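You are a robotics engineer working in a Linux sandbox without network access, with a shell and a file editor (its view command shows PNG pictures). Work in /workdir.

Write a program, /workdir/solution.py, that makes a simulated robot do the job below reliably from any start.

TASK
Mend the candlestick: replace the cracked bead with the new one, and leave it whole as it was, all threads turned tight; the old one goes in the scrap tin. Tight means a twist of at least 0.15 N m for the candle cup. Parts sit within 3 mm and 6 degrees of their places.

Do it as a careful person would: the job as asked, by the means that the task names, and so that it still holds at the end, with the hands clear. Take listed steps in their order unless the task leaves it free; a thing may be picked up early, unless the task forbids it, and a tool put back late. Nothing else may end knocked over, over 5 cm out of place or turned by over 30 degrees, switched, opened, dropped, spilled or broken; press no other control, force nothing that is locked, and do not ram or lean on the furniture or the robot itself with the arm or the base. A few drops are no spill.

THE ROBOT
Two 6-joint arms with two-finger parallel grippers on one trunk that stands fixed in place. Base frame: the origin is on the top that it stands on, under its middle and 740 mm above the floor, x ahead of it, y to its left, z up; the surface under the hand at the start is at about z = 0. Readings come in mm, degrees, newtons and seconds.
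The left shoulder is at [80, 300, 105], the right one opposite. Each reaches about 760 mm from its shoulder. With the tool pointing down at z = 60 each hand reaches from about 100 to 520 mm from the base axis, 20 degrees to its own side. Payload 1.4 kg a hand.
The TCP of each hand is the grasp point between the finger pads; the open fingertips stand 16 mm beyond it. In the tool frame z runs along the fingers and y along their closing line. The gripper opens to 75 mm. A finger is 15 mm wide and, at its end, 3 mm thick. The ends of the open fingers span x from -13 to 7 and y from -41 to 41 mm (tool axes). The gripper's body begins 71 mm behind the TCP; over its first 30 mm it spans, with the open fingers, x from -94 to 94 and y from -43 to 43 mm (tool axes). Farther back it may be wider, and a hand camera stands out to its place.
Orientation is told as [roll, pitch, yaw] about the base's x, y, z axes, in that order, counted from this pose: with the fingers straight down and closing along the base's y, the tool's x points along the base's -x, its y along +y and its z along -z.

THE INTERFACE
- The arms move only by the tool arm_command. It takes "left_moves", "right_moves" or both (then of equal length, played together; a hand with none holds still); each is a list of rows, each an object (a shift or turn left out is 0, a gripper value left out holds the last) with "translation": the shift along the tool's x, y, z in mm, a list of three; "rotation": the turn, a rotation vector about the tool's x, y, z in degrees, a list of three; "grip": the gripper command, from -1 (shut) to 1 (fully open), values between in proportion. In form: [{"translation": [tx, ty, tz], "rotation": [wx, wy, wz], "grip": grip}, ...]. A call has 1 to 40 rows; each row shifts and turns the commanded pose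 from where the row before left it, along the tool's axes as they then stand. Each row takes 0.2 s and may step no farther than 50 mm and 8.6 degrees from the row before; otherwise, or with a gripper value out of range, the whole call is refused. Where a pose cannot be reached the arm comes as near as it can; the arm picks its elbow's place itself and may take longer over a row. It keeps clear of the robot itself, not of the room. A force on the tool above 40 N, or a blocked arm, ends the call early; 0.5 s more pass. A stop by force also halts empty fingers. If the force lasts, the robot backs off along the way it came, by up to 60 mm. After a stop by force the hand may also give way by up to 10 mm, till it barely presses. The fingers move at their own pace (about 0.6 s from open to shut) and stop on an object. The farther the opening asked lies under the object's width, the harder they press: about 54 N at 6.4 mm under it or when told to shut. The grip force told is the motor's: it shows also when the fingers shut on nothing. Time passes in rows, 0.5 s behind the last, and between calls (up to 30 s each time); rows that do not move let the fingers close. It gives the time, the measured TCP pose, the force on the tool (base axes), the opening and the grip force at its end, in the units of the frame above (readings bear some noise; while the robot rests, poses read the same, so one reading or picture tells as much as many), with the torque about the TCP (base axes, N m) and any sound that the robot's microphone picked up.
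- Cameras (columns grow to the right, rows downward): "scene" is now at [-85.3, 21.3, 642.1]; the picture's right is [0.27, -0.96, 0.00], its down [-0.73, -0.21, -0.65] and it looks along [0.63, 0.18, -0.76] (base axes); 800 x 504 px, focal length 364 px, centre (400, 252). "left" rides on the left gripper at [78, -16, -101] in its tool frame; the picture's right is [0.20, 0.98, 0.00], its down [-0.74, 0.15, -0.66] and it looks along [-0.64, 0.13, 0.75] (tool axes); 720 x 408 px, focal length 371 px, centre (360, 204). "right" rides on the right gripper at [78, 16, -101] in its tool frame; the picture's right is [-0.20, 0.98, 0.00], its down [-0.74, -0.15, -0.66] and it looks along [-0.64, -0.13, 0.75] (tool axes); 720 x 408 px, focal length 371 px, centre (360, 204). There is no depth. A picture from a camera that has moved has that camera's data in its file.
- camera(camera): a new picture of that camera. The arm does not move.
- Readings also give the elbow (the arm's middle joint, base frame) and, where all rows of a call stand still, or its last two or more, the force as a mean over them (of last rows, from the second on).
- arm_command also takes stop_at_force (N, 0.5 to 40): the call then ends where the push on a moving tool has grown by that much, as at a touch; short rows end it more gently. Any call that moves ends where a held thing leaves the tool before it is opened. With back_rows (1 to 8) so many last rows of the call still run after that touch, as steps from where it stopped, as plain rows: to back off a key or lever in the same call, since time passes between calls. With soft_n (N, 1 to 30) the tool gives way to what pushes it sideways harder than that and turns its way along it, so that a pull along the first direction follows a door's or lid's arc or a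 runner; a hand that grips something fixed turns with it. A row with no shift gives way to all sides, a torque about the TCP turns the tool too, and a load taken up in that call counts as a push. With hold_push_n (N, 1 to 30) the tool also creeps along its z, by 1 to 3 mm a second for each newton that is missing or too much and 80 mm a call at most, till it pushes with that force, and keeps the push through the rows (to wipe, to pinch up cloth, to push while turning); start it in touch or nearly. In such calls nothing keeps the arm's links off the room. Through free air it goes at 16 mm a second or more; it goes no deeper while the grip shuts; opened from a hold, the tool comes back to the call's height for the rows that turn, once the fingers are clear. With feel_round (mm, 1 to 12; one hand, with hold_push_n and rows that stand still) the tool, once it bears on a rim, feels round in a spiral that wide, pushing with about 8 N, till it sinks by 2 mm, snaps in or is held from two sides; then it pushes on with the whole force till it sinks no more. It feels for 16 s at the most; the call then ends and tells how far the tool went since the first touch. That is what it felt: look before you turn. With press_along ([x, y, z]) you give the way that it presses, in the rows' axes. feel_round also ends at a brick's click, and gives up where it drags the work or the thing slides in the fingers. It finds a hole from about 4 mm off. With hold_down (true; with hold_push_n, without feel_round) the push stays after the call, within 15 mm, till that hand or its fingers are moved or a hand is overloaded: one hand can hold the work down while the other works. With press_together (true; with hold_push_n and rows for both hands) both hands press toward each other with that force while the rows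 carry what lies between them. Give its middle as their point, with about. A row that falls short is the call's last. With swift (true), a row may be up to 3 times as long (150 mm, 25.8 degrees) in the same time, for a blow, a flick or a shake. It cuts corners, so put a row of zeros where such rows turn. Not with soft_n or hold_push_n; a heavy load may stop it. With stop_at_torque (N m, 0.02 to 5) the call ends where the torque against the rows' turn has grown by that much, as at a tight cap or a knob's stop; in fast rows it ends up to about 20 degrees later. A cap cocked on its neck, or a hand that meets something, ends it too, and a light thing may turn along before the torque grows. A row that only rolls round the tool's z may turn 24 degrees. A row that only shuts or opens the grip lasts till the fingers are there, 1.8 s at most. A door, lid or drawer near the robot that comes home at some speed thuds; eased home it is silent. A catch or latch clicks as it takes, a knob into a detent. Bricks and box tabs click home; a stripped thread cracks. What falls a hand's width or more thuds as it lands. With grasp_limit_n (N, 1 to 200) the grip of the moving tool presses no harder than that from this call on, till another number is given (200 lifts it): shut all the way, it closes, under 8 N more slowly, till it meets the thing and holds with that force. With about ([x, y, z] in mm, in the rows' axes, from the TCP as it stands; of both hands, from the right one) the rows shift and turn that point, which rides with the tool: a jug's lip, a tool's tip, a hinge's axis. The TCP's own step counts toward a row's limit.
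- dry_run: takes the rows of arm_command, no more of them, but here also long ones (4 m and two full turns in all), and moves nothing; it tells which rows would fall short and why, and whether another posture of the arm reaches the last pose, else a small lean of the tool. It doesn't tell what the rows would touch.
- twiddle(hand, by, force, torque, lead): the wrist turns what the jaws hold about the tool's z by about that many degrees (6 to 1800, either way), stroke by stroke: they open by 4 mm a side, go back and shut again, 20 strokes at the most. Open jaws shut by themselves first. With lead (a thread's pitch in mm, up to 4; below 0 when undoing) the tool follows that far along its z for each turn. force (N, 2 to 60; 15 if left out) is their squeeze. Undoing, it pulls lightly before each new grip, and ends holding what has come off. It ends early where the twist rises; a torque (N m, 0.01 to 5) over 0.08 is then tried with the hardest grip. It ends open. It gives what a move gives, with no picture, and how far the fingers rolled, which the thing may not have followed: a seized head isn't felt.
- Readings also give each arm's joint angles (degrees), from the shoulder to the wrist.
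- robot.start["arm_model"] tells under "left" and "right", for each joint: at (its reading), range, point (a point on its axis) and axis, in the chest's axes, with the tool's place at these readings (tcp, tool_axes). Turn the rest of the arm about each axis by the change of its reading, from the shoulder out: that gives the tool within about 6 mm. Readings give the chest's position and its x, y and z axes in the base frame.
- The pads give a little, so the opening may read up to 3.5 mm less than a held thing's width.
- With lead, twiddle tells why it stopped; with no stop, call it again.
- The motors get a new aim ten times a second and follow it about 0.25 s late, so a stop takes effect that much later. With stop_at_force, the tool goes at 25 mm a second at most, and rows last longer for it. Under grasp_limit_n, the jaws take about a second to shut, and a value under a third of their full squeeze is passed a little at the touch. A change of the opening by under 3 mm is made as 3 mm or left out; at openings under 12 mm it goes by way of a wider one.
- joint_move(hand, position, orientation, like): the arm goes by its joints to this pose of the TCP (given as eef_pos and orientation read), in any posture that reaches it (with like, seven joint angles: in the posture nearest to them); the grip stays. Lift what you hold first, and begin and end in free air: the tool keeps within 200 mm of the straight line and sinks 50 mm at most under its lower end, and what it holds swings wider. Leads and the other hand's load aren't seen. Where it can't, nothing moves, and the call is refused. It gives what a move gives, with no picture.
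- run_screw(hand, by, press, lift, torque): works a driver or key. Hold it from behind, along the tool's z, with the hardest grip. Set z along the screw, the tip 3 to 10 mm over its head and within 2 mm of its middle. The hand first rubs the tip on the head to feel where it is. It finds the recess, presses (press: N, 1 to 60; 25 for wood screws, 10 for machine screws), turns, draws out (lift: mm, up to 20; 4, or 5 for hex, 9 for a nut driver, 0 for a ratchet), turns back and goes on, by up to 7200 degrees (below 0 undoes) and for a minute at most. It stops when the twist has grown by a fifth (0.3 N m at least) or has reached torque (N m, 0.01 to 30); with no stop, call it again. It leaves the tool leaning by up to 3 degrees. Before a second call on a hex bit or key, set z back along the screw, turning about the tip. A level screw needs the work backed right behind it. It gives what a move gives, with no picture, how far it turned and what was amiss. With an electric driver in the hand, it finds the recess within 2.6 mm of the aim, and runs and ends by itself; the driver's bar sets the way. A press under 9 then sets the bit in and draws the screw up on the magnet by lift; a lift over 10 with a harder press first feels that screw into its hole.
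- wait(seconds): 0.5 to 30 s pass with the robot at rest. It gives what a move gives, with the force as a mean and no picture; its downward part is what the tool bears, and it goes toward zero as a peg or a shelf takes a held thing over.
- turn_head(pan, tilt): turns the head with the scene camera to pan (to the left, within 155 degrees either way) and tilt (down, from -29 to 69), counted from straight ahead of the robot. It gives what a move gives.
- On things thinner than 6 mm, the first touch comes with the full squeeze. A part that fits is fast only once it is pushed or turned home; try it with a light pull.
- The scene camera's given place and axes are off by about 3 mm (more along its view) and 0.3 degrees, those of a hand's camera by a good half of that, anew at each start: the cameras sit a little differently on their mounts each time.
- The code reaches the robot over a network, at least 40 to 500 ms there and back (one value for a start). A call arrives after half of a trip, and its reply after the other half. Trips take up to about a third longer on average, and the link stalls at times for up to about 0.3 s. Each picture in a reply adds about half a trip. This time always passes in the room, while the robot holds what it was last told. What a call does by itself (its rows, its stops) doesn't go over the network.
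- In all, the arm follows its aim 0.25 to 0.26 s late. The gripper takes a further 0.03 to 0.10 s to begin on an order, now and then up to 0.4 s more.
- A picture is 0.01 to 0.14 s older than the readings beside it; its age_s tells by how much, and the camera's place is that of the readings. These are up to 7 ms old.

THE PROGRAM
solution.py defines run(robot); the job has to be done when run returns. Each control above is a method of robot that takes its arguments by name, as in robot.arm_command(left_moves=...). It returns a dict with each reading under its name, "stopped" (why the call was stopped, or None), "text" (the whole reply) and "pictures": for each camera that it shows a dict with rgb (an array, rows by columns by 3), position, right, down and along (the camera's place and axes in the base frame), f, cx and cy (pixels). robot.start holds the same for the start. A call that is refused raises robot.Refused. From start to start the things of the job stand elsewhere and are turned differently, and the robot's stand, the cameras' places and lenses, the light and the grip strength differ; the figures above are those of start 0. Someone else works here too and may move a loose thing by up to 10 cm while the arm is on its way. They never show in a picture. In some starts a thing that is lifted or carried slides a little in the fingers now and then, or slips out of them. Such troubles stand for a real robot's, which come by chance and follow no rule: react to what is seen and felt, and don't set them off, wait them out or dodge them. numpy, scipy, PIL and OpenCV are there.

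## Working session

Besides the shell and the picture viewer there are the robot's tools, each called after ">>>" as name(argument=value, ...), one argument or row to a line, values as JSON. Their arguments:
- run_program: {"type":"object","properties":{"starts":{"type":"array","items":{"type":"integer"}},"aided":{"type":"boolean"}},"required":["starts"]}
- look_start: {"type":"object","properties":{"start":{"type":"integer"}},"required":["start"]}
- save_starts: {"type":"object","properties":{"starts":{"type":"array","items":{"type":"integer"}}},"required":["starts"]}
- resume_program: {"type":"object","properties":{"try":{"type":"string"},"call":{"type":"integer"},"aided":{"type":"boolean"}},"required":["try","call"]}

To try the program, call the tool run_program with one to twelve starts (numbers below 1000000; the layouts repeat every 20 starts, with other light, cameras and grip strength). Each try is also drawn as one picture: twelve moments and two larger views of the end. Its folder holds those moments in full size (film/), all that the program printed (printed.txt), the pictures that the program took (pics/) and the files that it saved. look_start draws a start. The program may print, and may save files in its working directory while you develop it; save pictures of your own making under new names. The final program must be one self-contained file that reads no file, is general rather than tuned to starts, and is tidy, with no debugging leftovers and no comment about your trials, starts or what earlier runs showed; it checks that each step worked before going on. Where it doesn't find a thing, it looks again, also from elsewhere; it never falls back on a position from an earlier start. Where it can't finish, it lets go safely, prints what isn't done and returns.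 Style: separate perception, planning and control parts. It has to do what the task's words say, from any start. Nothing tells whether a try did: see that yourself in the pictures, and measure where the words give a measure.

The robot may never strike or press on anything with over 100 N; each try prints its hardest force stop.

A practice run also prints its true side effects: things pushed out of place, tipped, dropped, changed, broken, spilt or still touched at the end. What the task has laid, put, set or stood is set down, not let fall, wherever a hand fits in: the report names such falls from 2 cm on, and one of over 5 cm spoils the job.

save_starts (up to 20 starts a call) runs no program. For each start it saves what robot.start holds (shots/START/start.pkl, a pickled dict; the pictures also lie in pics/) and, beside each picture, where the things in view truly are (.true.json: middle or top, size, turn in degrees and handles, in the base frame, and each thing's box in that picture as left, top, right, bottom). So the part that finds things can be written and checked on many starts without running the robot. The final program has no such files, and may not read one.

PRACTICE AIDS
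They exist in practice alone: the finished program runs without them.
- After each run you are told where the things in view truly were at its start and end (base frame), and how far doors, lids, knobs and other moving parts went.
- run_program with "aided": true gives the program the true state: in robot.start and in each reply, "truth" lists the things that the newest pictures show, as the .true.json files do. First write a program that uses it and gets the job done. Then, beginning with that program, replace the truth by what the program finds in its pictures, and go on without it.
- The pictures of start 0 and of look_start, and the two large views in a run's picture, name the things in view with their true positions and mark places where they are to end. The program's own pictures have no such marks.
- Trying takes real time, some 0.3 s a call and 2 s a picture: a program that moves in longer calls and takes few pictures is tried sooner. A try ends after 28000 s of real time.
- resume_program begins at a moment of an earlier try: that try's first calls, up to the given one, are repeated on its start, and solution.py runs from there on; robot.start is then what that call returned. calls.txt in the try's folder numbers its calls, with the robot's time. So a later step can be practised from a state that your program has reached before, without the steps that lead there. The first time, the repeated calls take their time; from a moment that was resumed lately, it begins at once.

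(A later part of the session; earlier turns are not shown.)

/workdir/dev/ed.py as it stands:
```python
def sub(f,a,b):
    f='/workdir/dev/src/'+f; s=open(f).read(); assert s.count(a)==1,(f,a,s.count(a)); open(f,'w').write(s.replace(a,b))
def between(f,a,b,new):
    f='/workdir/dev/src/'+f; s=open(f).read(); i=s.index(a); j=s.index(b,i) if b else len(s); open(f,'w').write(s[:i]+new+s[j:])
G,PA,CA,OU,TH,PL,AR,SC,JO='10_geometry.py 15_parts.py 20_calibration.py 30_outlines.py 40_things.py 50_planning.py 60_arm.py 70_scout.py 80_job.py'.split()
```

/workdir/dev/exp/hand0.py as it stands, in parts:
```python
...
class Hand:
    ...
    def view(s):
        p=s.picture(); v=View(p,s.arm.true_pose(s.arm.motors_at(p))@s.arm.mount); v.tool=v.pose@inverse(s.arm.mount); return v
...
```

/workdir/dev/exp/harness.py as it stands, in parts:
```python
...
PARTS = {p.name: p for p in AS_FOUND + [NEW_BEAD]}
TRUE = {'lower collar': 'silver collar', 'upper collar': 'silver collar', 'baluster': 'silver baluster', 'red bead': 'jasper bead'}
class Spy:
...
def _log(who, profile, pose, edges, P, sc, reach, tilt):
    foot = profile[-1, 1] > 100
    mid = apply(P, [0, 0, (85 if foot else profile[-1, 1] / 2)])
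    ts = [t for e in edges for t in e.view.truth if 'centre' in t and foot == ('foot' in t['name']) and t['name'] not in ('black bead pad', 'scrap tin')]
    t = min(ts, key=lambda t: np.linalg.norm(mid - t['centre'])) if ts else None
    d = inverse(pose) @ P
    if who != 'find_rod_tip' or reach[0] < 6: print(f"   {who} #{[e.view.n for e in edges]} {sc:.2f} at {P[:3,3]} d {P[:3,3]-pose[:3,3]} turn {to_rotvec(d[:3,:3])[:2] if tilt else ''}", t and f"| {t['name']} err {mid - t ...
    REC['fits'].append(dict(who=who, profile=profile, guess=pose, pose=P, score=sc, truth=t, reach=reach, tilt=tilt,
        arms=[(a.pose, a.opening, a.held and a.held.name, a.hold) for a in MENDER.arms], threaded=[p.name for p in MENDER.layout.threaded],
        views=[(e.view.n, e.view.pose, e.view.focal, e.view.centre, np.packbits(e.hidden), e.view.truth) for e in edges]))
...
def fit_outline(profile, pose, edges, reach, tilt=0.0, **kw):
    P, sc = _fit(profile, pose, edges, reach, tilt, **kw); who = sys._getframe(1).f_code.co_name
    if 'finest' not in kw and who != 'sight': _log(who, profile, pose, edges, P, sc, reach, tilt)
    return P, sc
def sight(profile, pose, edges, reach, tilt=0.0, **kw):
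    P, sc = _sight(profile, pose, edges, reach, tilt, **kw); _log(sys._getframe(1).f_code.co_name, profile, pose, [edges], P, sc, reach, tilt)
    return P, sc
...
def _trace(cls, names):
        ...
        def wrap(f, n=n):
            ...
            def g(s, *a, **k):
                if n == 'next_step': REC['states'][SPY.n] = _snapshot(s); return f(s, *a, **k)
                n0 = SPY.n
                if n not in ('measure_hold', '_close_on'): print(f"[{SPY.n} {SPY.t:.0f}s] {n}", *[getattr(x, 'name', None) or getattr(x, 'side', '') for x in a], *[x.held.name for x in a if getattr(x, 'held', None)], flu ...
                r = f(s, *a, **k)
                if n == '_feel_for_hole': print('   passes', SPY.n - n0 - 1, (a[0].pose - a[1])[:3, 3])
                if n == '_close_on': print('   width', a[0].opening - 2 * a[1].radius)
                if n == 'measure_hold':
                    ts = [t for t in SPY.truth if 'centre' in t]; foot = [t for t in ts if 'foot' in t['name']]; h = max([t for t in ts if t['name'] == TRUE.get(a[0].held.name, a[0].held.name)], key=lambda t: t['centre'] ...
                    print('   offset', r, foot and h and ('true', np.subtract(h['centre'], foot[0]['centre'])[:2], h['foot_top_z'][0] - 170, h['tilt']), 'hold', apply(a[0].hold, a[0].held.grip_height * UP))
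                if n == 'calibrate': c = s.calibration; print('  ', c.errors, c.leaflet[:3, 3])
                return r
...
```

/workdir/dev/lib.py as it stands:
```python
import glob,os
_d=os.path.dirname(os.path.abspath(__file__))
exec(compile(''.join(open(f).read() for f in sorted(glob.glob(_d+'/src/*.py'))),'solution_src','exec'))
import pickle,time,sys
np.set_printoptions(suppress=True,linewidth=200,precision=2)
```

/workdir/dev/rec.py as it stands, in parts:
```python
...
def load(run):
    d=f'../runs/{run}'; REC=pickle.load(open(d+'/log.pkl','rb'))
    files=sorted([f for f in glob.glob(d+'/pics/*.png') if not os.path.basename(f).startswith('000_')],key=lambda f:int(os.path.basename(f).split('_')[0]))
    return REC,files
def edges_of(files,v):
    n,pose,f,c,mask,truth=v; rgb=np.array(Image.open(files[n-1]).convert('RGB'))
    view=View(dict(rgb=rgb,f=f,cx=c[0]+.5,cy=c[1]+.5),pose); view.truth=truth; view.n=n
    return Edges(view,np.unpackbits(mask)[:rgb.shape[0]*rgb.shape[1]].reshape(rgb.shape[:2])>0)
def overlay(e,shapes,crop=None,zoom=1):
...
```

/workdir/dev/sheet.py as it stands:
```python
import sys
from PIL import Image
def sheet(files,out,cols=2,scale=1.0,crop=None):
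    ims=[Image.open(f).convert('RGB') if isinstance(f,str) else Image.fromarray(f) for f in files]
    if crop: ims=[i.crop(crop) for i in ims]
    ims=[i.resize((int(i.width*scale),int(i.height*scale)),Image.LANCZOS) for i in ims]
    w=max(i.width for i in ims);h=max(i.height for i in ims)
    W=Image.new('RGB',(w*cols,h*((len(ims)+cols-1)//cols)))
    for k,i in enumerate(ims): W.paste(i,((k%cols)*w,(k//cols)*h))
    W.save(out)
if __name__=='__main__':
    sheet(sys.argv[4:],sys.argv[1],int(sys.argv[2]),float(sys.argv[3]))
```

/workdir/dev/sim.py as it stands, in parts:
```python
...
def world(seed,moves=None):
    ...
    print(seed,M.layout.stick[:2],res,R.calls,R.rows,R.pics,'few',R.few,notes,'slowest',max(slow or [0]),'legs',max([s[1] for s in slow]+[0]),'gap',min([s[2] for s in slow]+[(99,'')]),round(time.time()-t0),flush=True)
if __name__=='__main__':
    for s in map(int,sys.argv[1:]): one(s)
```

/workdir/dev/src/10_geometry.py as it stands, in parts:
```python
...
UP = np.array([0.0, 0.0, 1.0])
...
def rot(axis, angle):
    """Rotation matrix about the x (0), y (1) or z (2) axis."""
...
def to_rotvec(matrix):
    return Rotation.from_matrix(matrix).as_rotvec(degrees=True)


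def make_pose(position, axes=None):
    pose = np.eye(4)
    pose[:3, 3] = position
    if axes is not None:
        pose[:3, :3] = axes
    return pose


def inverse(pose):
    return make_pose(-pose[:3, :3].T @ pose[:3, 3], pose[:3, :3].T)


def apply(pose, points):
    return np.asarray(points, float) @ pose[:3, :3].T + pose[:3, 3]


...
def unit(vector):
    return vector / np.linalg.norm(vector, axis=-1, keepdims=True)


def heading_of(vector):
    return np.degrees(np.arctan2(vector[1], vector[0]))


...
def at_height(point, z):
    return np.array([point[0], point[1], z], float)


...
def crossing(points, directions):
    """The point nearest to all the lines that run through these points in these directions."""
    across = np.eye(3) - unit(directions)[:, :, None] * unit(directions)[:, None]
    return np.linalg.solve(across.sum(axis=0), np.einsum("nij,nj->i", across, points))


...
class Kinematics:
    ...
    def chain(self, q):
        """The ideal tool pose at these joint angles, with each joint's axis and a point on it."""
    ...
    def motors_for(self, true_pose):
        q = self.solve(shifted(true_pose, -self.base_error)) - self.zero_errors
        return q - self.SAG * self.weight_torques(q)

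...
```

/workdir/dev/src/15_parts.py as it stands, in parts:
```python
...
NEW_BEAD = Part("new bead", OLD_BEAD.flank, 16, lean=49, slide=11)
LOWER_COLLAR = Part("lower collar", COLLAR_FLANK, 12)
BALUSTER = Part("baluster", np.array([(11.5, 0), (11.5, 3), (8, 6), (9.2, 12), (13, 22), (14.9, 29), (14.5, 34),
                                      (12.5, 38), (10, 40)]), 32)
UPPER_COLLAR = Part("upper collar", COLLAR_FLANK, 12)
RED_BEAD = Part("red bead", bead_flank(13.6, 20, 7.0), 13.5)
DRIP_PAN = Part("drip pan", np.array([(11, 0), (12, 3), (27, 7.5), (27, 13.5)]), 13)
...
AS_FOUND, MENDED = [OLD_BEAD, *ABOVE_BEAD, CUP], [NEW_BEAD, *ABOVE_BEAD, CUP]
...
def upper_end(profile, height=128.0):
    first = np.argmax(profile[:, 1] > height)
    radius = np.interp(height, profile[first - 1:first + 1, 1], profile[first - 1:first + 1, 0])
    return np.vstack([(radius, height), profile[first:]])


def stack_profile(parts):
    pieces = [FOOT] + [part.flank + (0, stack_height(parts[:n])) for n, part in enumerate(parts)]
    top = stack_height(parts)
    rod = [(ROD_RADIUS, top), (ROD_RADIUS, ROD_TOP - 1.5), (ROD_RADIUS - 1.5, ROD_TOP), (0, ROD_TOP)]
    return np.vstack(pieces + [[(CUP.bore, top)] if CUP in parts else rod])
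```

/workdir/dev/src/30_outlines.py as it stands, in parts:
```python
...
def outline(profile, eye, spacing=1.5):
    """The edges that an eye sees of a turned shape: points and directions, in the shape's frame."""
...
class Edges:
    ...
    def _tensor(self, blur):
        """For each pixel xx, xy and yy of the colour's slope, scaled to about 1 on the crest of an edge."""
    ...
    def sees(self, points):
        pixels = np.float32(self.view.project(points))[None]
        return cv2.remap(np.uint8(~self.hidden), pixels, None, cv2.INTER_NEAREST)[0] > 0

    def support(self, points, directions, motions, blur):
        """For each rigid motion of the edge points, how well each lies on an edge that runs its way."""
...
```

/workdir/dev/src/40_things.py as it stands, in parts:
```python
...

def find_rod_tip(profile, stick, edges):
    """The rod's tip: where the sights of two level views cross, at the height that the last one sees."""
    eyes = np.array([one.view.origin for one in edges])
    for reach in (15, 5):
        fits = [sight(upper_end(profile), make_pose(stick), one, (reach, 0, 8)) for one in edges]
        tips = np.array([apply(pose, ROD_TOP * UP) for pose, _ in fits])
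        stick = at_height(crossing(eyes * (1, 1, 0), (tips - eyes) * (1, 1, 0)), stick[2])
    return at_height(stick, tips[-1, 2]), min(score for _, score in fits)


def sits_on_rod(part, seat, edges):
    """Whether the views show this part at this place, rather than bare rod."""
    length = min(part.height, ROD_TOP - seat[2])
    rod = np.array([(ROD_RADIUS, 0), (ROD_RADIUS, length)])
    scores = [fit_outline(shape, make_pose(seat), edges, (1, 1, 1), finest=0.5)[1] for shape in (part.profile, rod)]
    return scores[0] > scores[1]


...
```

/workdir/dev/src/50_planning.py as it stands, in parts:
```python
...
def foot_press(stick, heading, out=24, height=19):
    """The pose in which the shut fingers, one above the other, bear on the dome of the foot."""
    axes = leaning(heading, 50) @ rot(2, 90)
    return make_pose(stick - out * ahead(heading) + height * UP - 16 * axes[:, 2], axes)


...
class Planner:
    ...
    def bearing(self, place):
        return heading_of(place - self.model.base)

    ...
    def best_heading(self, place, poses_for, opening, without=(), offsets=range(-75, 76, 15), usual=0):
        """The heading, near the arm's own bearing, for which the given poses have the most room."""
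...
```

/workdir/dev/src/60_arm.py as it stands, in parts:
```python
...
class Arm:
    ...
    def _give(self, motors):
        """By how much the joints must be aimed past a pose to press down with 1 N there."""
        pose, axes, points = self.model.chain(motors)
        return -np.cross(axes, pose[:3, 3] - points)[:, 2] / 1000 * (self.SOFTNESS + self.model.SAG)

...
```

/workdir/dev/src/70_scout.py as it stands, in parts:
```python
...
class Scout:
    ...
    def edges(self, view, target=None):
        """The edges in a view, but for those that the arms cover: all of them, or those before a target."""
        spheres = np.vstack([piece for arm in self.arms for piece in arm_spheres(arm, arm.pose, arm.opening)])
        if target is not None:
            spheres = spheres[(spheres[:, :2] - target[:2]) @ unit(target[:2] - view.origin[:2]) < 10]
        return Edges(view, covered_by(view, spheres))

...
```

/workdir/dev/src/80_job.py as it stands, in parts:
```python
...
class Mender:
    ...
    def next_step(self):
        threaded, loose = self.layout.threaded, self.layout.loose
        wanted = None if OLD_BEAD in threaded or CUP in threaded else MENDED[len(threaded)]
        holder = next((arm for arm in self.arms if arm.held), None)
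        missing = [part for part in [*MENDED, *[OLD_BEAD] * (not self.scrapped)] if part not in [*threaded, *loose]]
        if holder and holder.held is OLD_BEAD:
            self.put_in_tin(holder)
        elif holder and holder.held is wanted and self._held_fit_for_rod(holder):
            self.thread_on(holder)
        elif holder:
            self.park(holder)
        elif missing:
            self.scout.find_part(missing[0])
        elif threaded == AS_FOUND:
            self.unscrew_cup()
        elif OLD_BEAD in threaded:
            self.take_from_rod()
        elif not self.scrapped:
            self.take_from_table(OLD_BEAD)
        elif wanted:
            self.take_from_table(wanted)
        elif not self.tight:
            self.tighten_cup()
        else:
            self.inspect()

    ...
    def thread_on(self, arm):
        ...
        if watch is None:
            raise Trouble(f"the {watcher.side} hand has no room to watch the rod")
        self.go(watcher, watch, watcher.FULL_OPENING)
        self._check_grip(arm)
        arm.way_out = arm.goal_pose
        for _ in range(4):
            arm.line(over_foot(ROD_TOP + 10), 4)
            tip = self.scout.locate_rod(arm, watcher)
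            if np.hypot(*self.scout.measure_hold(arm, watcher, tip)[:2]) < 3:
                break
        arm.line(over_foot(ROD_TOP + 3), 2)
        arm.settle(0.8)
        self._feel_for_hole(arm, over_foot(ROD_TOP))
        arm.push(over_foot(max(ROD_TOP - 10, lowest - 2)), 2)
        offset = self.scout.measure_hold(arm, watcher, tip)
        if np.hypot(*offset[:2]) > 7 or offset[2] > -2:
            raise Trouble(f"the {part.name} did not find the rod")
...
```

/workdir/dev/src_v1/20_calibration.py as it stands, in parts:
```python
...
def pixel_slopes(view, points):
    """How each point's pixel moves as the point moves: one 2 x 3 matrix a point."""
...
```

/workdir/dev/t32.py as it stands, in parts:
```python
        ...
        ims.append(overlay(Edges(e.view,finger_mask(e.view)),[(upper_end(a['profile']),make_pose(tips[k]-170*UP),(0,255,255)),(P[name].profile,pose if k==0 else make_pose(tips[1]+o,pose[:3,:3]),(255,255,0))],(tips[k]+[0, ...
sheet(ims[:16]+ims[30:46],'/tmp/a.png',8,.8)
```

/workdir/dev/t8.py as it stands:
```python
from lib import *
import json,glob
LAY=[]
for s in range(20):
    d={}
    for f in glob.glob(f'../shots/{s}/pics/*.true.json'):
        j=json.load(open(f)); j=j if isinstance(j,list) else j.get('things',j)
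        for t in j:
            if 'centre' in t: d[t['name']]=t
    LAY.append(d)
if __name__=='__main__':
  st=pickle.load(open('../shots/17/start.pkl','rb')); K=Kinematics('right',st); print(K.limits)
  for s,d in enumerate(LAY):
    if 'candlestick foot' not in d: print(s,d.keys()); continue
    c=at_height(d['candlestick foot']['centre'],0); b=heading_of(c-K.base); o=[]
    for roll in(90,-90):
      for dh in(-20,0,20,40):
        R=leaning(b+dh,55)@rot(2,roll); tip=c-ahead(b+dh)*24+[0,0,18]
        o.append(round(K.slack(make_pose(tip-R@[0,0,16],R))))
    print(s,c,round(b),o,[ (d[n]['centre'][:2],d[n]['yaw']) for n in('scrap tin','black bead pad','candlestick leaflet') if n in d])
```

```bash
cd /workdir/dev; cat > t33.py <<'E'
from rec import *
TRUE = {'lower collar': 'silver collar', 'upper collar': 'silver collar', 'baluster': 'silver baluster', 'red bead': 'jasper bead'}
P={p.name:p for p in MENDED}
def holds(runs):
    """side-view records with the true pose of the part in that view's frame"""
    for run in runs:
        REC,files=load(run); tip=None
        for f in REC['fits']:
            if f['who']=='find_rod_tip': tip=apply(f['pose'],170*UP)
            if f['who']=='measure_hold' and tip is not None:
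                arm=[a for a in f['arms'] if a[2]][0]; name=arm[2]; ts=[t for t in f['views'][0][5] if 'centre' in t]
                foot=[t for t in ts if 'foot' in t['name']]; h=[t for t in ts if t['name']==TRUE.get(name,name)]
                if not foot or not h or foot[0]['tilt']: continue
                h=max(h,key=lambda t:t['centre'][2]); off=np.subtract(h['centre'],foot[0]['centre']); off[2]=h['foot_top_z'][0]-170
                yield run,P[name],f,files,arm,tip,make_pose(tip+off,f['guess'][:3,:3])
if __name__=='__main__':
    ims=[]
    for run,part,f,files,arm,tip,true in holds(sys.argv[1:]):
        e=edges_of(files,f['views'][0]); err=(f['pose']-true)[:3,3]
        if np.linalg.norm(err)>4.5 or (part.name=='upper collar' and len(ims)%4):
            print(run,e.view.n,part.name,err,round(f['score'],2))
            c=(tip+[0,0,14],80,64); ims.append(overlay(e,[(part.profile,f['pose'],(255,255,0)),(part.profile,true,(0,255,0))],c,4)); e.hidden[:]=False; ims.append(overlay(e,[],c,4))
    sheet(ims[:30],'/tmp/a.png',6,1)
E
python t33.py 032_start5 032_start12
```

```text
032_start5 51 new bead [ 6.8  -8.35 -0.44] 0.2
032_start5 57 new bead [-0.35  0.8   8.54] 0.44
032_start5 58 new bead [-0.52  1.57  8.77] 0.34
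032_start5 68 lower collar [ 4.44 -5.69  1.73] 0.22
032_start5 75 lower collar [ 2.87 -4.72  0.73] 0.22
032_start5 90 upper collar [ 1.47 -0.96  1.12] 0.28
032_start12 68 lower collar [-1.11 -7.31  1.4 ] 0.18
032_start12 71 lower collar [-2.9  -5.86  1.2 ] 0.17
032_start12 78 lower collar [-1.55 -7.24  1.  ] 0.18
032_start12 103 upper collar [-3.4  -5.67  4.83] 0.18
032_start12 106 upper collar [-4.71  5.73  9.27] 0.12
032_start12 110 upper collar [-1.02  0.01  1.15] 0.16
032_start12 113 upper collar [-4.53  5.5   0.44] 0.16
032_start12 116 upper collar [-0.48 -0.72  0.65] 0.23
032_start12 119 upper collar [-3.89  4.98  0.55] 0.15
032_start12 123 upper collar [-0.36 -0.3   0.7 ] 0.19
```

View /tmp/a.png

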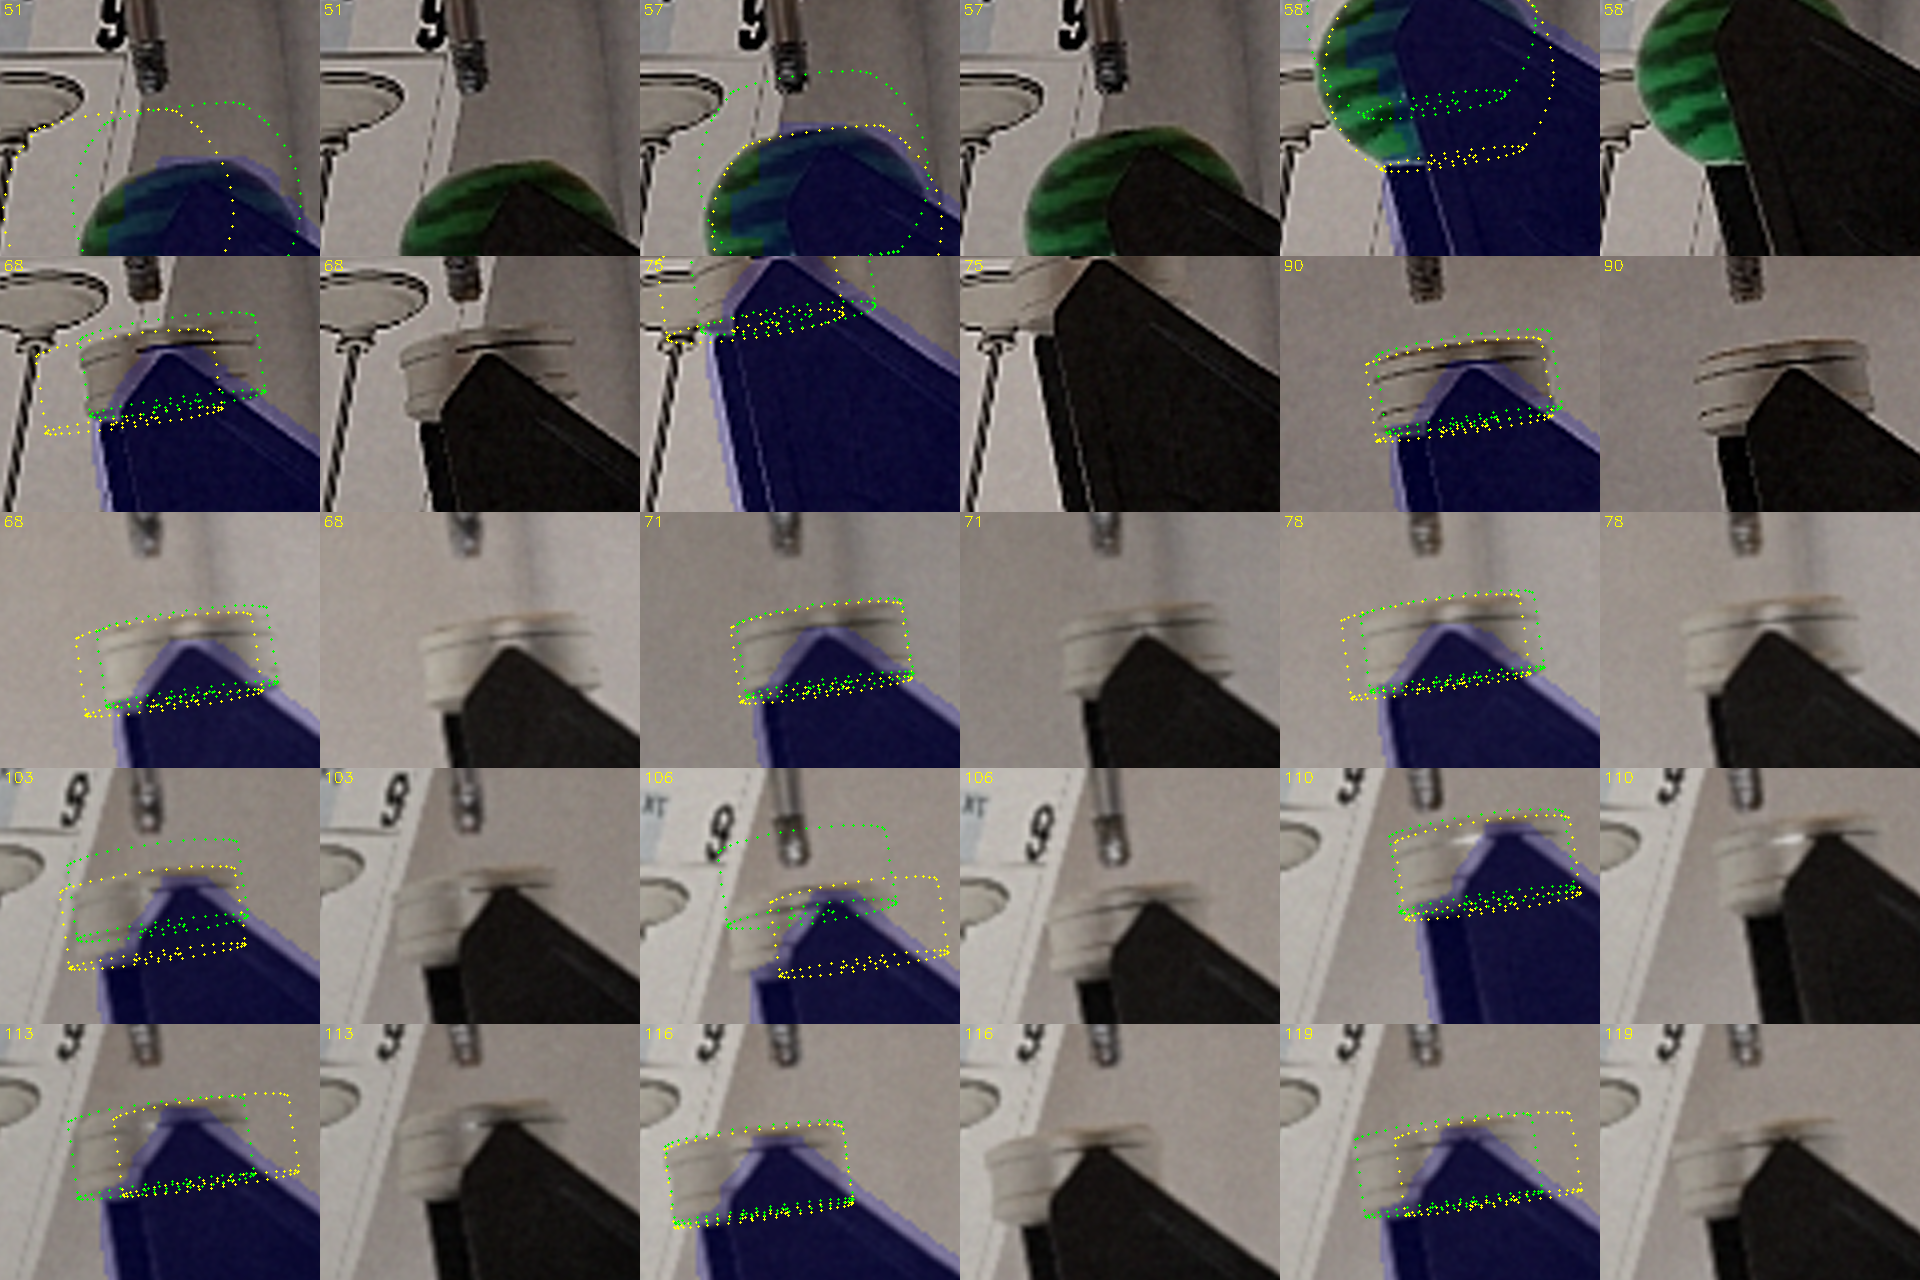

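```bash
cd /workdir/dev; cat > t34.py <<'E'
from rec import *
ims=[]
for run,ns in (('032_start12',(66,69,76,101,104,121)),('032_start5',(49,66,108))):
    REC,files=load(run)
    for f in REC['fits']:
        if f['who']=='find_rod_tip' and f['reach'][0]<6 and f['views'][0][0] in ns:
            e=edges_of(files,f['views'][0]); ims.append(overlay(e,[(stack_profile([p for p in MENDED if p.name in f['threaded']]),f['pose'],(0,255,255))])[:,120:600]); print(run,e.view.n,f['pose'][:3,3],f['score'])
sheet(ims,'/tmp/a.png',4,1)
E
python t34.py
```

```text
032_start12 66 [232.37  58.11   0.43] 0.3305622047757711
032_start12 69 [232.2   57.85  -0.24] 0.32680589718880204
032_start12 76 [231.89  57.96   1.77] 0.3724174182756901
032_start12 101 [233.02  57.91   3.77] 0.31541119743314205
032_start12 104 [228.82  53.14   4.44] 0.43456976121163443
032_start12 121 [228.62  53.24   1.46] 0.44637590335974997
032_start5 49 [304.51 186.96   3.35] 0.40863647604767167
032_start5 66 [311.28 184.37   0.48] 0.3846825979100016
```

View /tmp/a.png

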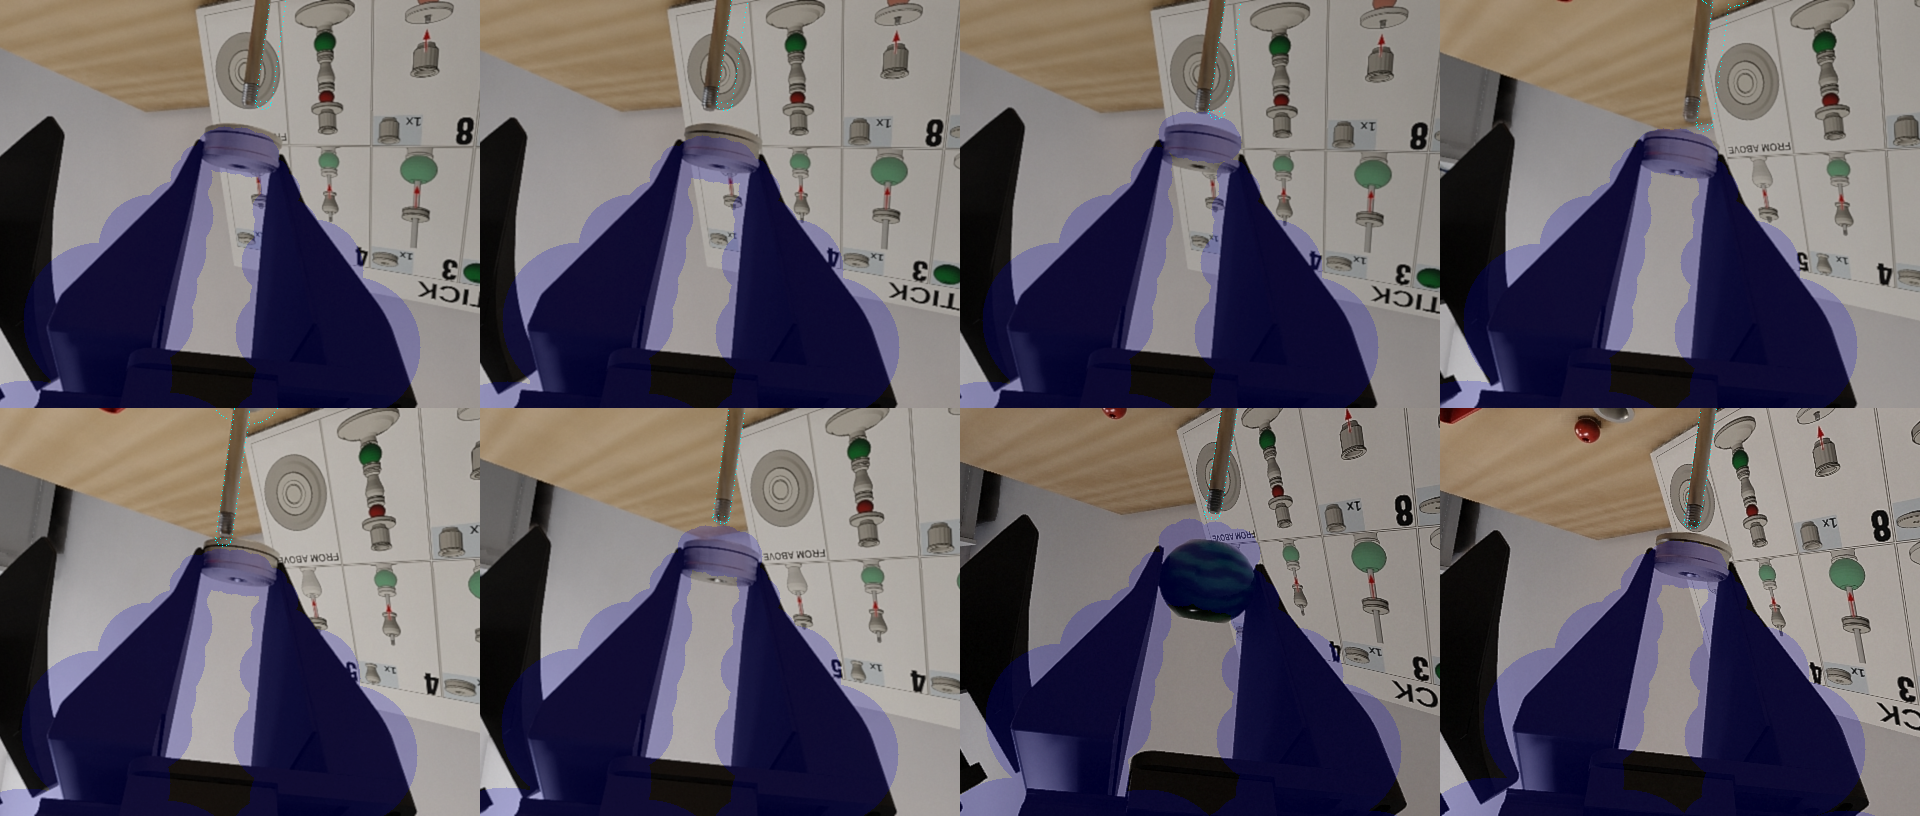

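```bash
cd /workdir/dev; cat > /tmp/e.py <<'E'
from ed import *
between(OU,'def fit_outline(','def sight(','''def fit_outline(profile, pose, edges, reach, finest=0.2, trust=0.0):
    """The pose of a shape that fits the views best, and how well (0 to 1).

    It is sought within reach (mm along the pose's x, y, z). A fit that lies more than a few
    millimetres from the given pose has to be better by the share trust.
    """
    spans = np.array(reach, float)
    step, best = max(0.5, 2 * finest), np.zeros(3)
    while np.prod(2 * (spans // step) + 1) > 4000:
        step *= 1.15
    ranges = [np.arange(-(span // step), span // step + 1) * step for span in spans]
    while True:
        offsets = np.array(list(itertools.product(*ranges)))
        scores = outline_support(profile, pose, edges, offsets, 0.7 * step)
        nearness = np.exp(-np.sum((best + offsets) ** 2, axis=1) / 50)
        winner = np.argmax(scores * (1 + trust * nearness))
        pose, best = pose @ make_pose(offsets[winner]), best + offsets[winner]
        if step <= finest:
            return pose, scores[winner]
        step /= 2
        ranges = [[k * step for k in range(-3, 4) if abs(at + k * step) <= span] for at, span in zip(best, spans)]


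''')
between(OU,'def sight(',None,'''def sight(profile, pose, edges, reach):
    """Like fit_outline in one view: reach is across it, along it and up."""
    away = -apply(inverse(pose), edges.view.origin)
    spin = make_pose(np.zeros(3), rot(2, heading_of(away) - 90))
    fitted, score = fit_outline(profile, pose @ spin, [edges], reach)
    return fitted @ inverse(spin), score
''')
between(OU,'    def support(','def fit_outline(','''    def support(self, points, directions, shifts, blur):
        """For each shift of the edge points, how well each lies on an edge that runs its way."""
        along = unit(np.einsum("nij,nj->ni", pixel_slopes(self.view, points), directions)).astype(np.float32)
        local = (np.float32(apply(inverse(self.view.pose), points).T)
                 + np.float32(shifts @ self.view.pose[:3, :3])[..., None])
        flat = self.view.focal * local[:, :2] / np.maximum(local[:, 2:], 1)
        columns, rows = (np.float32(flat[:, n] + self.view.centre[n]) for n in (0, 1))
        xx, xy, yy = np.moveaxis(cv2.remap(self._tensor(blur), columns, rows, cv2.INTER_LINEAR), 2, 0)
        lengthwise = xx * along[:, 0] ** 2 + 2 * xy * along[:, 0] * along[:, 1] + yy * along[:, 1] ** 2
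        return xx + yy - 2 * lengthwise


def outline_support(profile, pose, edges, shifts, blur_mm):
    """Mean support of what the views see of a shape's outline, for each shift along its own axes."""
    total, count, turn = np.zeros(len(shifts)), 0, pose[:3, :3].T
    for view_edges in edges:
        eye = apply(inverse(pose), view_edges.view.origin)
        points, directions = outline(profile, eye, max(1.2, blur_mm))
        pixels = blur_mm * view_edges.view.focal / np.linalg.norm(eye)
        blur = 0.8 * 1.6 ** np.clip(round(np.log(pixels / 0.8) / np.log(1.6)), 0, 4)
        total += view_edges.support(apply(pose, points), directions @ turn, shifts @ turn, blur).sum(axis=1)
        count += len(points) * max(view_edges.sees(apply(pose, points)).mean(), 0.3)
    return total / count


''')
between(TH,'def find_rod_tip(','def sits_on_rod(','''def find_rod(profile, stick, edges):
    """The candlestick's place where the sights of two level views to its upper end cross."""
    eyes = np.array([one.view.origin for one in edges]) * (1, 1, 0)
    for reach in (15, 4):
        fits = [sight(upper_end(profile), make_pose(stick), one, (reach, 0, 2.5)) for one in edges]
        places = np.array([pose[:3, 3] for pose, _ in fits]) * (1, 1, 0)
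        stick = at_height(crossing(eyes, places - eyes), stick[2])
    return stick, min(score for _, score in fits)


''')
E
./py /tmp/e.py; cat > t35.py <<'E'
from rec import *
TRUE = {'lower collar': 'silver collar', 'upper collar': 'silver collar', 'baluster': 'silver baluster', 'red bead': 'jasper bead'}
P={p.name:p for p in MENDED}
def holds(runs):
    for run in runs:
        REC,files=load(run); pair=[]; first={}
        for f in REC['fits']:
            if f['who'] in('find_rod_tip','find_rod'): pair=(pair+[f])[-2:]; fresh=True
            if f['who']=='measure_hold' and pair:
                arm=[a for a in f['arms'] if a[2]][0]; name=arm[2]; ts=[t for t in f['views'][0][5] if 'centre' in t]; hold=first.setdefault(name,arm[3])
                foot=[t for t in ts if 'foot' in t['name']]; h=[t for t in ts if t['name']==TRUE.get(name,name)]
                if not foot or not h or foot[0]['tilt']: continue
                h=max(h,key=lambda t:t['centre'][2]); off=np.subtract(h['centre'],foot[0]['centre']); off[2]=h['foot_top_z'][0]
                if fresh: stick,sc=find_rod(stack_profile([P[n] for n in f['threaded']]),at_height(pair[0]['guess'][:3,3],0),[edges_of(files,g['views'][0]) for g in pair])
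                fresh=False
                yield run,P[name],edges_of(files,f['views'][0]),arm[0]@hold,stick,sc,stick+off
if __name__=='__main__':
    for run,part,e,guess,stick,sc,true in holds(sys.argv[1:]):
        f=lambda p:' '.join(f'{x:5.1f}' for x in rot(2,-heading_of(guess[:3,0]))@(p[:3,3]-true)); out=''
        for tr in (0,.3,.6):
            p,s=fit_outline(part.profile,guess,[e],(13,0,8),trust=tr); out+=f' | {f(p)} {s:.2f}'
        print(run[4:],e.view.n,part.name[:12].ljust(12),f'{sc:.2f}',f(guess),out)
E
python t35.py 032_start5 032_start12 032_start2
```

```text
start5 51 new bead     0.34  -1.1   0.5  -2.9  |  -1.0   0.5   1.7 0.46 |  -1.0   0.5   1.7 0.41 |  -1.0   0.5   1.6 0.40
start5 54 new bead     0.37  -1.4   0.5  -3.1  |   0.7   0.5  -4.5 0.22 |   0.7   0.5  -4.5 0.22 |   0.7   0.5  -4.5 0.22
start5 57 new bead     0.35  -0.6   0.0  -3.5  |  -0.8   0.1   1.2 0.44 |  -0.8   0.1   1.1 0.44 |  -0.8   0.1   1.1 0.44
start5 58 new bead     0.35  -1.4   0.4  -2.6  |  -1.7   0.5   1.4 0.35 |  -1.7   0.5   1.4 0.35 |  -1.7   0.5   1.3 0.35
start5 65 lower collar 0.39   0.9   0.1   2.2  |  -0.5   0.1   3.6 0.30 |  -0.5   0.1   3.6 0.30 |  -0.5   0.1   3.6 0.30
start5 68 lower collar 0.38   1.9   0.3   2.3  |   0.0   0.3   1.8 0.30 |   0.0   0.3   1.8 0.30 |   0.0   0.3   1.8 0.30
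start5 71 lower collar 0.37   1.2   0.3   1.4  |   0.2   0.3   3.0 0.29 |   0.2   0.3   3.0 0.29 |   0.2   0.3   3.0 0.29
start5 74 lower collar 0.41   1.9   0.0   1.1  |   0.5   0.0   0.6 0.25 |   0.5   0.0   0.6 0.25 |   0.5   0.0   0.6 0.25
start5 75 lower collar 0.41   0.9  -0.4   1.6  |   5.5  -0.4   1.0 0.22 |   5.5  -0.4   1.0 0.22 |   5.5  -0.4   1.0 0.22
start5 82 baluster     0.39  -1.9   0.3  -0.6  |   0.8   0.3   0.2 0.36 |   0.8   0.3   0.2 0.36 |   0.8   0.3   0.2 0.36
start5 83 baluster     0.39  -3.9  -1.1   1.1  |  -0.8  -1.1   2.4 0.19 |  -0.9  -1.1   2.4 0.19 |  -0.9  -1.1   2.4 0.19
start5 90 upper collar 0.41   2.3  -0.1   2.0  |   1.8  -0.1   1.0 0.28 |   1.8  -0.1   1.0 0.28 |   1.8  -0.1   1.0 0.28
start5 91 upper collar 0.41   1.5  -0.6   1.8  |   2.2  -0.6   1.3 0.24 |   2.2  -0.6   1.3 0.24 |   2.2  -0.6   1.3 0.24
start5 98 red bead     0.42   3.0   0.6  -1.2  |   0.9   0.6   1.2 0.64 |   1.0   0.6   1.2 0.64 |   1.0   0.6   1.2 0.64
start5 99 red bead     0.42   1.5  -0.3  -1.8  |  -0.1  -0.3   1.2 0.65 |  -0.1  -0.3   1.2 0.65 |  -0.1  -0.3   1.2 0.65
start5 106 drip pan     0.37  -0.8  -0.1   0.3  |   0.3  -0.1  -0.3 0.30 |   0.3  -0.1  -0.3 0.30 |   0.3  -0.1  -0.3 0.30
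start5 107 drip pan     0.37  -1.7  -1.0   1.2  |  -0.5  -1.0   0.6 0.29 |  -0.5  -1.0   0.6 0.29 |  -0.5  -1.0   0.6 0.29
start5 114 candle cup   0.27   2.2  -0.6   0.3  |   0.1  -0.6   0.2 0.39 |   0.1  -0.6   0.2 0.39 |   0.1  -0.6   0.2 0.39
start5 117 candle cup   0.25   2.6  -0.6   0.7  |   0.5  -0.6   0.6 0.38 |   0.6  -0.6   0.6 0.38 |   0.6  -0.6   0.6 0.38
start5 118 candle cup   0.25   3.1  -0.3   0.4  |   0.7  -0.3   0.5 0.35 |   0.7  -0.3   0.5 0.35 |   0.7  -0.3   0.5 0.35
start12 57 new bead     0.34   1.4  -0.2  -1.8  |  -0.6  -0.2   0.8 0.40 |  -0.6  -0.2   0.8 0.39 |  -0.6  -0.2   0.8 0.39
start12 60 new bead     0.34   0.5   0.1  -1.4  |  -0.3   0.1   3.3 0.49 |  -0.3   0.1   3.3 0.48 |  -0.3   0.1   3.1 0.48
start12 61 new bead     0.34   1.2  -0.2  -1.3  |   0.3  -0.3   3.1 0.38 |   0.3  -0.3   3.1 0.38 |   0.3  -0.3   3.1 0.38
start12 68 lower collar 0.37   0.1  -0.6   2.6  |   3.3  -0.5   0.8 0.18 |   2.8  -0.5   0.8 0.18 |  -0.3  -0.5   1.3 0.17
start12 71 lower collar 0.38   0.1  -0.6   2.2  |   0.7  -0.6   0.6 0.16 |   0.7  -0.6   0.6 0.16 |   0.7  -0.6   0.6 0.16
start12 75 lower collar 0.37   1.1  -0.2   2.1  |   0.6  -0.2   1.1 0.18 |   0.6  -0.2   1.1 0.18 |   0.6  -0.2   1.1 0.18
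start12 78 lower collar 0.37   0.5  -1.0   2.2  |   0.7  -1.0   1.0 0.17 |   0.7  -1.0   1.0 0.17 |   0.7  -1.0   1.0 0.17
start12 81 lower collar 0.38   1.0  -0.4   1.9  |   4.2  -0.4   0.6 0.15 |   1.0  -0.4   1.1 0.15 |   1.0  -0.4   1.1 0.15
start12 84 lower collar 0.39   0.2   0.1   1.9  |  -0.4   0.1   0.9 0.18 |  -0.4   0.1   0.9 0.18 |  -0.4   0.1   0.9 0.18
start12 85 lower collar 0.39  -0.1  -0.8   1.8  |   0.1  -0.8   1.5 0.21 |  -0.0  -0.8   1.5 0.21 |  -0.0  -0.8   1.5 0.21
start12 92 baluster     0.41   1.6  -0.2   2.8  |   0.9  -0.2   1.3 0.22 |   0.9  -0.2   1.3 0.22 |   0.9  -0.2   1.3 0.22
start12 95 baluster     0.41   2.1  -1.0   2.2  |   1.3  -1.0   0.8 0.17 |   1.3  -1.0   0.8 0.17 |   1.3  -1.0   0.8 0.17
start12 96 baluster     0.41   1.3  -1.7   1.6  |   0.9  -1.7   0.8 0.22 |   0.9  -1.7   0.8 0.22 |   0.9  -1.7   0.8 0.22
start12 103 upper collar 0.38  -2.1  -0.5   1.1  |   1.2  -0.5   1.4 0.18 |  -0.1  -0.5   1.6 0.18 |  -0.1  -0.5   1.6 0.18
start12 106 upper collar 0.37  -2.1  -0.6   1.1  |   3.3  -0.6   0.8 0.19 |   2.6  -0.6   0.8 0.18 |   2.6  -0.6   0.8 0.18
start12 110 upper collar 0.40  -2.1  -0.8   0.9  |  -0.5  -0.8   1.9 0.17 |  -0.6  -0.8   1.9 0.17 |  -0.6  -0.8   1.9 0.17
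start12 113 upper collar 0.39  -2.6  -0.6   0.8  |   2.4  -0.6   1.2 0.17 |   2.4  -0.6   1.2 0.17 |  -0.5  -0.6   1.4 0.17
start12 116 upper collar 0.39  -1.2  -0.8   0.7  |   0.2  -0.8   1.2 0.23 |   0.2  -0.8   1.2 0.23 |   0.2  -0.8   1.2 0.23
start12 119 upper collar 0.40  -1.6  -0.4   0.7  |  -6.3  -0.4   1.1 0.15 |   0.3  -0.4   1.4 0.15 |   0.3  -0.4   1.4 0.15
start12 123 upper collar 0.40  -1.9  -0.5   0.7  |   0.2  -0.4   1.3 0.19 |   0.0  -0.4   1.3 0.19 |   0.0  -0.4   1.3 0.19
start12 124 upper collar 0.40  -1.8  -0.2   1.1  |   0.0  -0.2   2.0 0.25 |   0.0  -0.2   2.0 0.25 |   0.0  -0.2   2.0 0.25
start12 131 red bead     0.42   2.4  -0.1   0.8  |   0.3  -0.1   1.9 0.61 |   0.3  -0.1   1.9 0.61 |   0.3  -0.1   1.8 0.61
start12 132 red bead     0.42   1.8  -0.1   1.3  |  -0.8  -0.1   2.8 0.59 |  -0.8  -0.1   2.8 0.59 |  -0.7  -0.1   2.8 0.59
start12 139 drip pan     0.31   0.3  -1.4   2.3  |  -0.1  -1.4   0.6 0.23 |  -0.1  -1.4   0.6 0.23 |  -0.1  -1.4   0.6 0.23
start12 142 drip pan     0.34  -0.2  -1.2   2.9  |  -0.6  -1.2   0.8 0.23 |  -0.6  -1.2   0.8 0.23 |  -0.6  -1.2   0.8 0.23
start12 145 drip pan     0.32   0.4  -0.6   3.1  |  -0.4  -0.6   1.2 0.24 |  -0.2  -0.6   1.2 0.24 |  -0.2  -0.6   1.2 0.24
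start12 146 drip pan     0.32  -0.2  -0.8   2.1  |   0.7  -0.8   0.7 0.26 |   0.7  -0.8   0.7 0.26 |   0.7  -0.8   0.7 0.26
start12 153 candle cup   0.29   1.6  -0.0   2.7  |   0.4  -0.0   1.4 0.29 |   0.4  -0.0   1.4 0.29 |   0.4  -0.0   1.4 0.29
start12 154 candle cup   0.29   1.7  -0.1   1.9  |   0.5  -0.1   0.8 0.29 |   0.5  -0.1   0.8 0.29 |   0.5  -0.1   0.8 0.29
start2 55 new bead     0.46   3.7   0.2   1.2  |   0.9   0.2   4.2 0.53 |   1.1   0.2   4.1 0.53 |   1.1   0.2   4.1 0.54
start2 58 new bead     0.46   4.9   0.3   1.5  |   1.6   0.3   4.7 0.56 |   1.6   0.3   4.5 0.56 |   1.7   0.3   4.5 0.56
start2 59 new bead     0.46   3.2  -0.3   1.2  |   0.9  -0.3   4.1 0.59 |   0.9  -0.3   4.1 0.59 |   0.9  -0.3   3.9 0.57
```

```bash
cd /workdir/dev; grep -h -B1 -A1 "blocked" ../runs/0[012]*/printed.txt | cut -c1-200 | head -20; cat > /tmp/t.py <<'E'
from sim import *
for seed in (5,17,0,12,2,3,18,1,16):
    R,M=world(seed); arm=M.right; del arm._give; stick=M.layout.stick
    h=M.plan[arm].best_heading(stick, lambda h: [foot_press(stick, h, 24, 40), foot_press(stick, h, 75, 80)], 0, ["stack"], offsets=range(-20, 61, 10), usual=30)
    P=foot_press(stick,h); m=arm.model.motors_for(P); g=arm._give(m); a=arm.model.chain(m)[0]; b=arm.model.chain(m+20*g)[0]
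    print(seed,round(h-M.plan[arm].bearing(stick)),20*g,np.linalg.norm((a-b)[:3,3]).round(1),np.linalg.norm(to_rotvec(a[:3,:3]@b[:3,:3].T)).round(1))
E
./py /tmp/t.py; sed -n 508,512p ../runs/032_start5/calls.txt | cut -c1-250; sed -i 's/p,s=fit_outline(part.profile,guess,\[e\],(13,0,8),trust=tr)/p,s=fit_outline(part.profile,guess,[e if tr==0 else Edges(e.view) if tr==.3 else opened(e.view)],(13,0,8),trust=.5)/; s/^if __name__/def opened(v):\n    v=copy.copy(v); v.rgb=cv2.morphologyEx(v.rgb,cv2.MORPH_OPEN,cv2.getStructuringElement(cv2.MORPH_ELLIPSE,(7,7))); return Edges(v)\nif __name__/' t35.py; python t35.py 032_start5 032_start12 032_start2 | grep bead
```

```text
t334.1 G[348.9 444.8 184.7] w0.0 f0.1 F[-2.7, -1.2, -2.2] T0.01  bead [364.0, 433.0, 142.0] y105.0 t7 | foot [359.0, 436.0, 90.0] y75.0 t7
STOP stopped in row 12 (left hand): the arm was blocked (hand on something outside); the commanded pose is now the measured one
OFF [-0.05 -2.59 -1.6  -4.8  -0.49  0.02] time: 364.4
--
down t557.0 G[157.4 -60.   95.1] w0.0 f17.4 F[14.5, 12.0, 16.0] T-0.59 
STOP stopped in row 1 (right hand): the arm was blocked (hand on the other arm); the commanded pose is now the measured one

--
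  0 t44.3 G[275.5  75.9 175.5] w30.9 f57.8 F[2.1, -4.9, 25.8] T0.11  cup [279.0, 72.0, 180.0] y-91.0 t0 | foot [279.0, 72.0, 85.0] y-62.0 t0
STOP stopped in row 4 (left hand): the arm was blocked; the commanded pose is now the measured one
  -5 t47.0 G[281.7  68.8 186.9] w30.9 f57.6 F[-1.0, 0.6, 4.0] T0.02  cup [282.0, 69.0, 181.0] y-95.0 t1 | foot [280.0, 71.0, 86.0] y-63.0 t1
5 30 [-0.    7.46  5.06 12.67 11.79 -3.9 ] 148.2 26.4
17 30 [-0.    5.51  4.39 10.81 12.86 -3.9 ] 112.9 22.9
0 30 [-0.    6.85  4.85 12.21 12.06 -3.9 ] 136.5 25.3
12 30 [-0.    4.98  4.23 10.07 13.26 -3.89] 104.5 22.0
2 30 [-0.    6.15  4.61 11.56 12.44 -3.9 ] 123.9 24.1
3 40 [-0.    5.23  3.92  6.24 15.05 -3.89] 97.4 20.2
18 30 [-0.    6.82  4.84 12.18 12.08 -3.9 ] 136.0 25.3
1 30 [-0.    3.25  3.73  6.13 15.09 -3.89] 79.4 18.8
16 30 [-0.    6.92  4.87 12.27 12.03 -3.9 ] 137.9 25.5
508 1145.8 s arm_command
509 1146.9 s arm_command
510 1148.4 s arm_command
511 1151.0 s arm_command
512 1153.9 s arm_command
start5 51 new bead     0.34  -1.1   0.5  -2.9  |  -1.0   0.5   1.6 0.40 |  -0.8   0.5   1.7 0.27 |  -0.7   0.5   1.6 0.24
start5 54 new bead     0.37  -1.4   0.5  -3.1  |   0.7   0.5  -4.5 0.22 |   1.8   0.5   1.2 0.24 |  -2.3   0.5   1.3 0.23
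start5 57 new bead     0.35  -0.6   0.0  -3.5  |  -0.8   0.1   1.1 0.44 |  -0.6   0.1   1.1 0.28 |  -1.5   0.1   1.1 0.22
start5 58 new bead     0.35  -1.4   0.4  -2.6  |  -1.7   0.5   1.3 0.35 |   0.2   0.5   2.9 0.16 |  -1.8   0.5   1.8 0.12
start5 98 red bead     0.42   3.0   0.6  -1.2  |   1.0   0.6   1.2 0.64 |   1.2   0.6   1.3 0.37 |   1.3   0.6   1.4 0.38
start5 99 red bead     0.42   1.5  -0.3  -1.8  |  -0.1  -0.3   1.2 0.65 |  -0.1  -0.3   1.2 0.28 |   0.0  -0.3   1.3 0.24
start12 57 new bead     0.34   1.4  -0.2  -1.8  |  -0.6  -0.2   0.8 0.39 |  -0.7  -0.2   0.8 0.26 |   0.8  -0.2   2.8 0.27
start12 60 new bead     0.34   0.5   0.1  -1.4  |  -0.3   0.1   3.1 0.48 |   1.0   0.1   1.6 0.15 |   0.3   0.1   2.5 0.18
start12 61 new bead     0.34   1.2  -0.2  -1.3  |   0.3  -0.3   3.1 0.38 |   0.6  -0.3   3.0 0.14 |   0.4  -0.3   3.5 0.15
start12 131 red bead     0.42   2.4  -0.1   0.8  |   0.3  -0.1   1.9 0.61 |   0.5  -0.1   1.8 0.30 |   0.9  -0.1   1.8 0.28
start12 132 red bead     0.42   1.8  -0.1   1.3  |  -0.7  -0.1   2.8 0.59 |  -0.3  -0.1   2.9 0.28 |   0.7  -0.1   2.6 0.28
start2 55 new bead     0.46   3.7   0.2   1.2  |   1.1   0.2   4.1 0.54 |  -0.2   0.2   2.6 0.36 |  -0.2   0.2   2.7 0.35
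start2 58 new bead     0.46   4.9   0.3   1.5  |   1.7   0.3   4.5 0.56 |   0.9   0.3   3.3 0.35 |   0.9   0.3   3.4 0.35
start2 59 new bead     0.46   3.2  -0.3   1.2  |   0.9  -0.3   3.9 0.57 |   0.9  -0.3   3.8 0.22 |   0.9  -0.3   3.8 0.21
```

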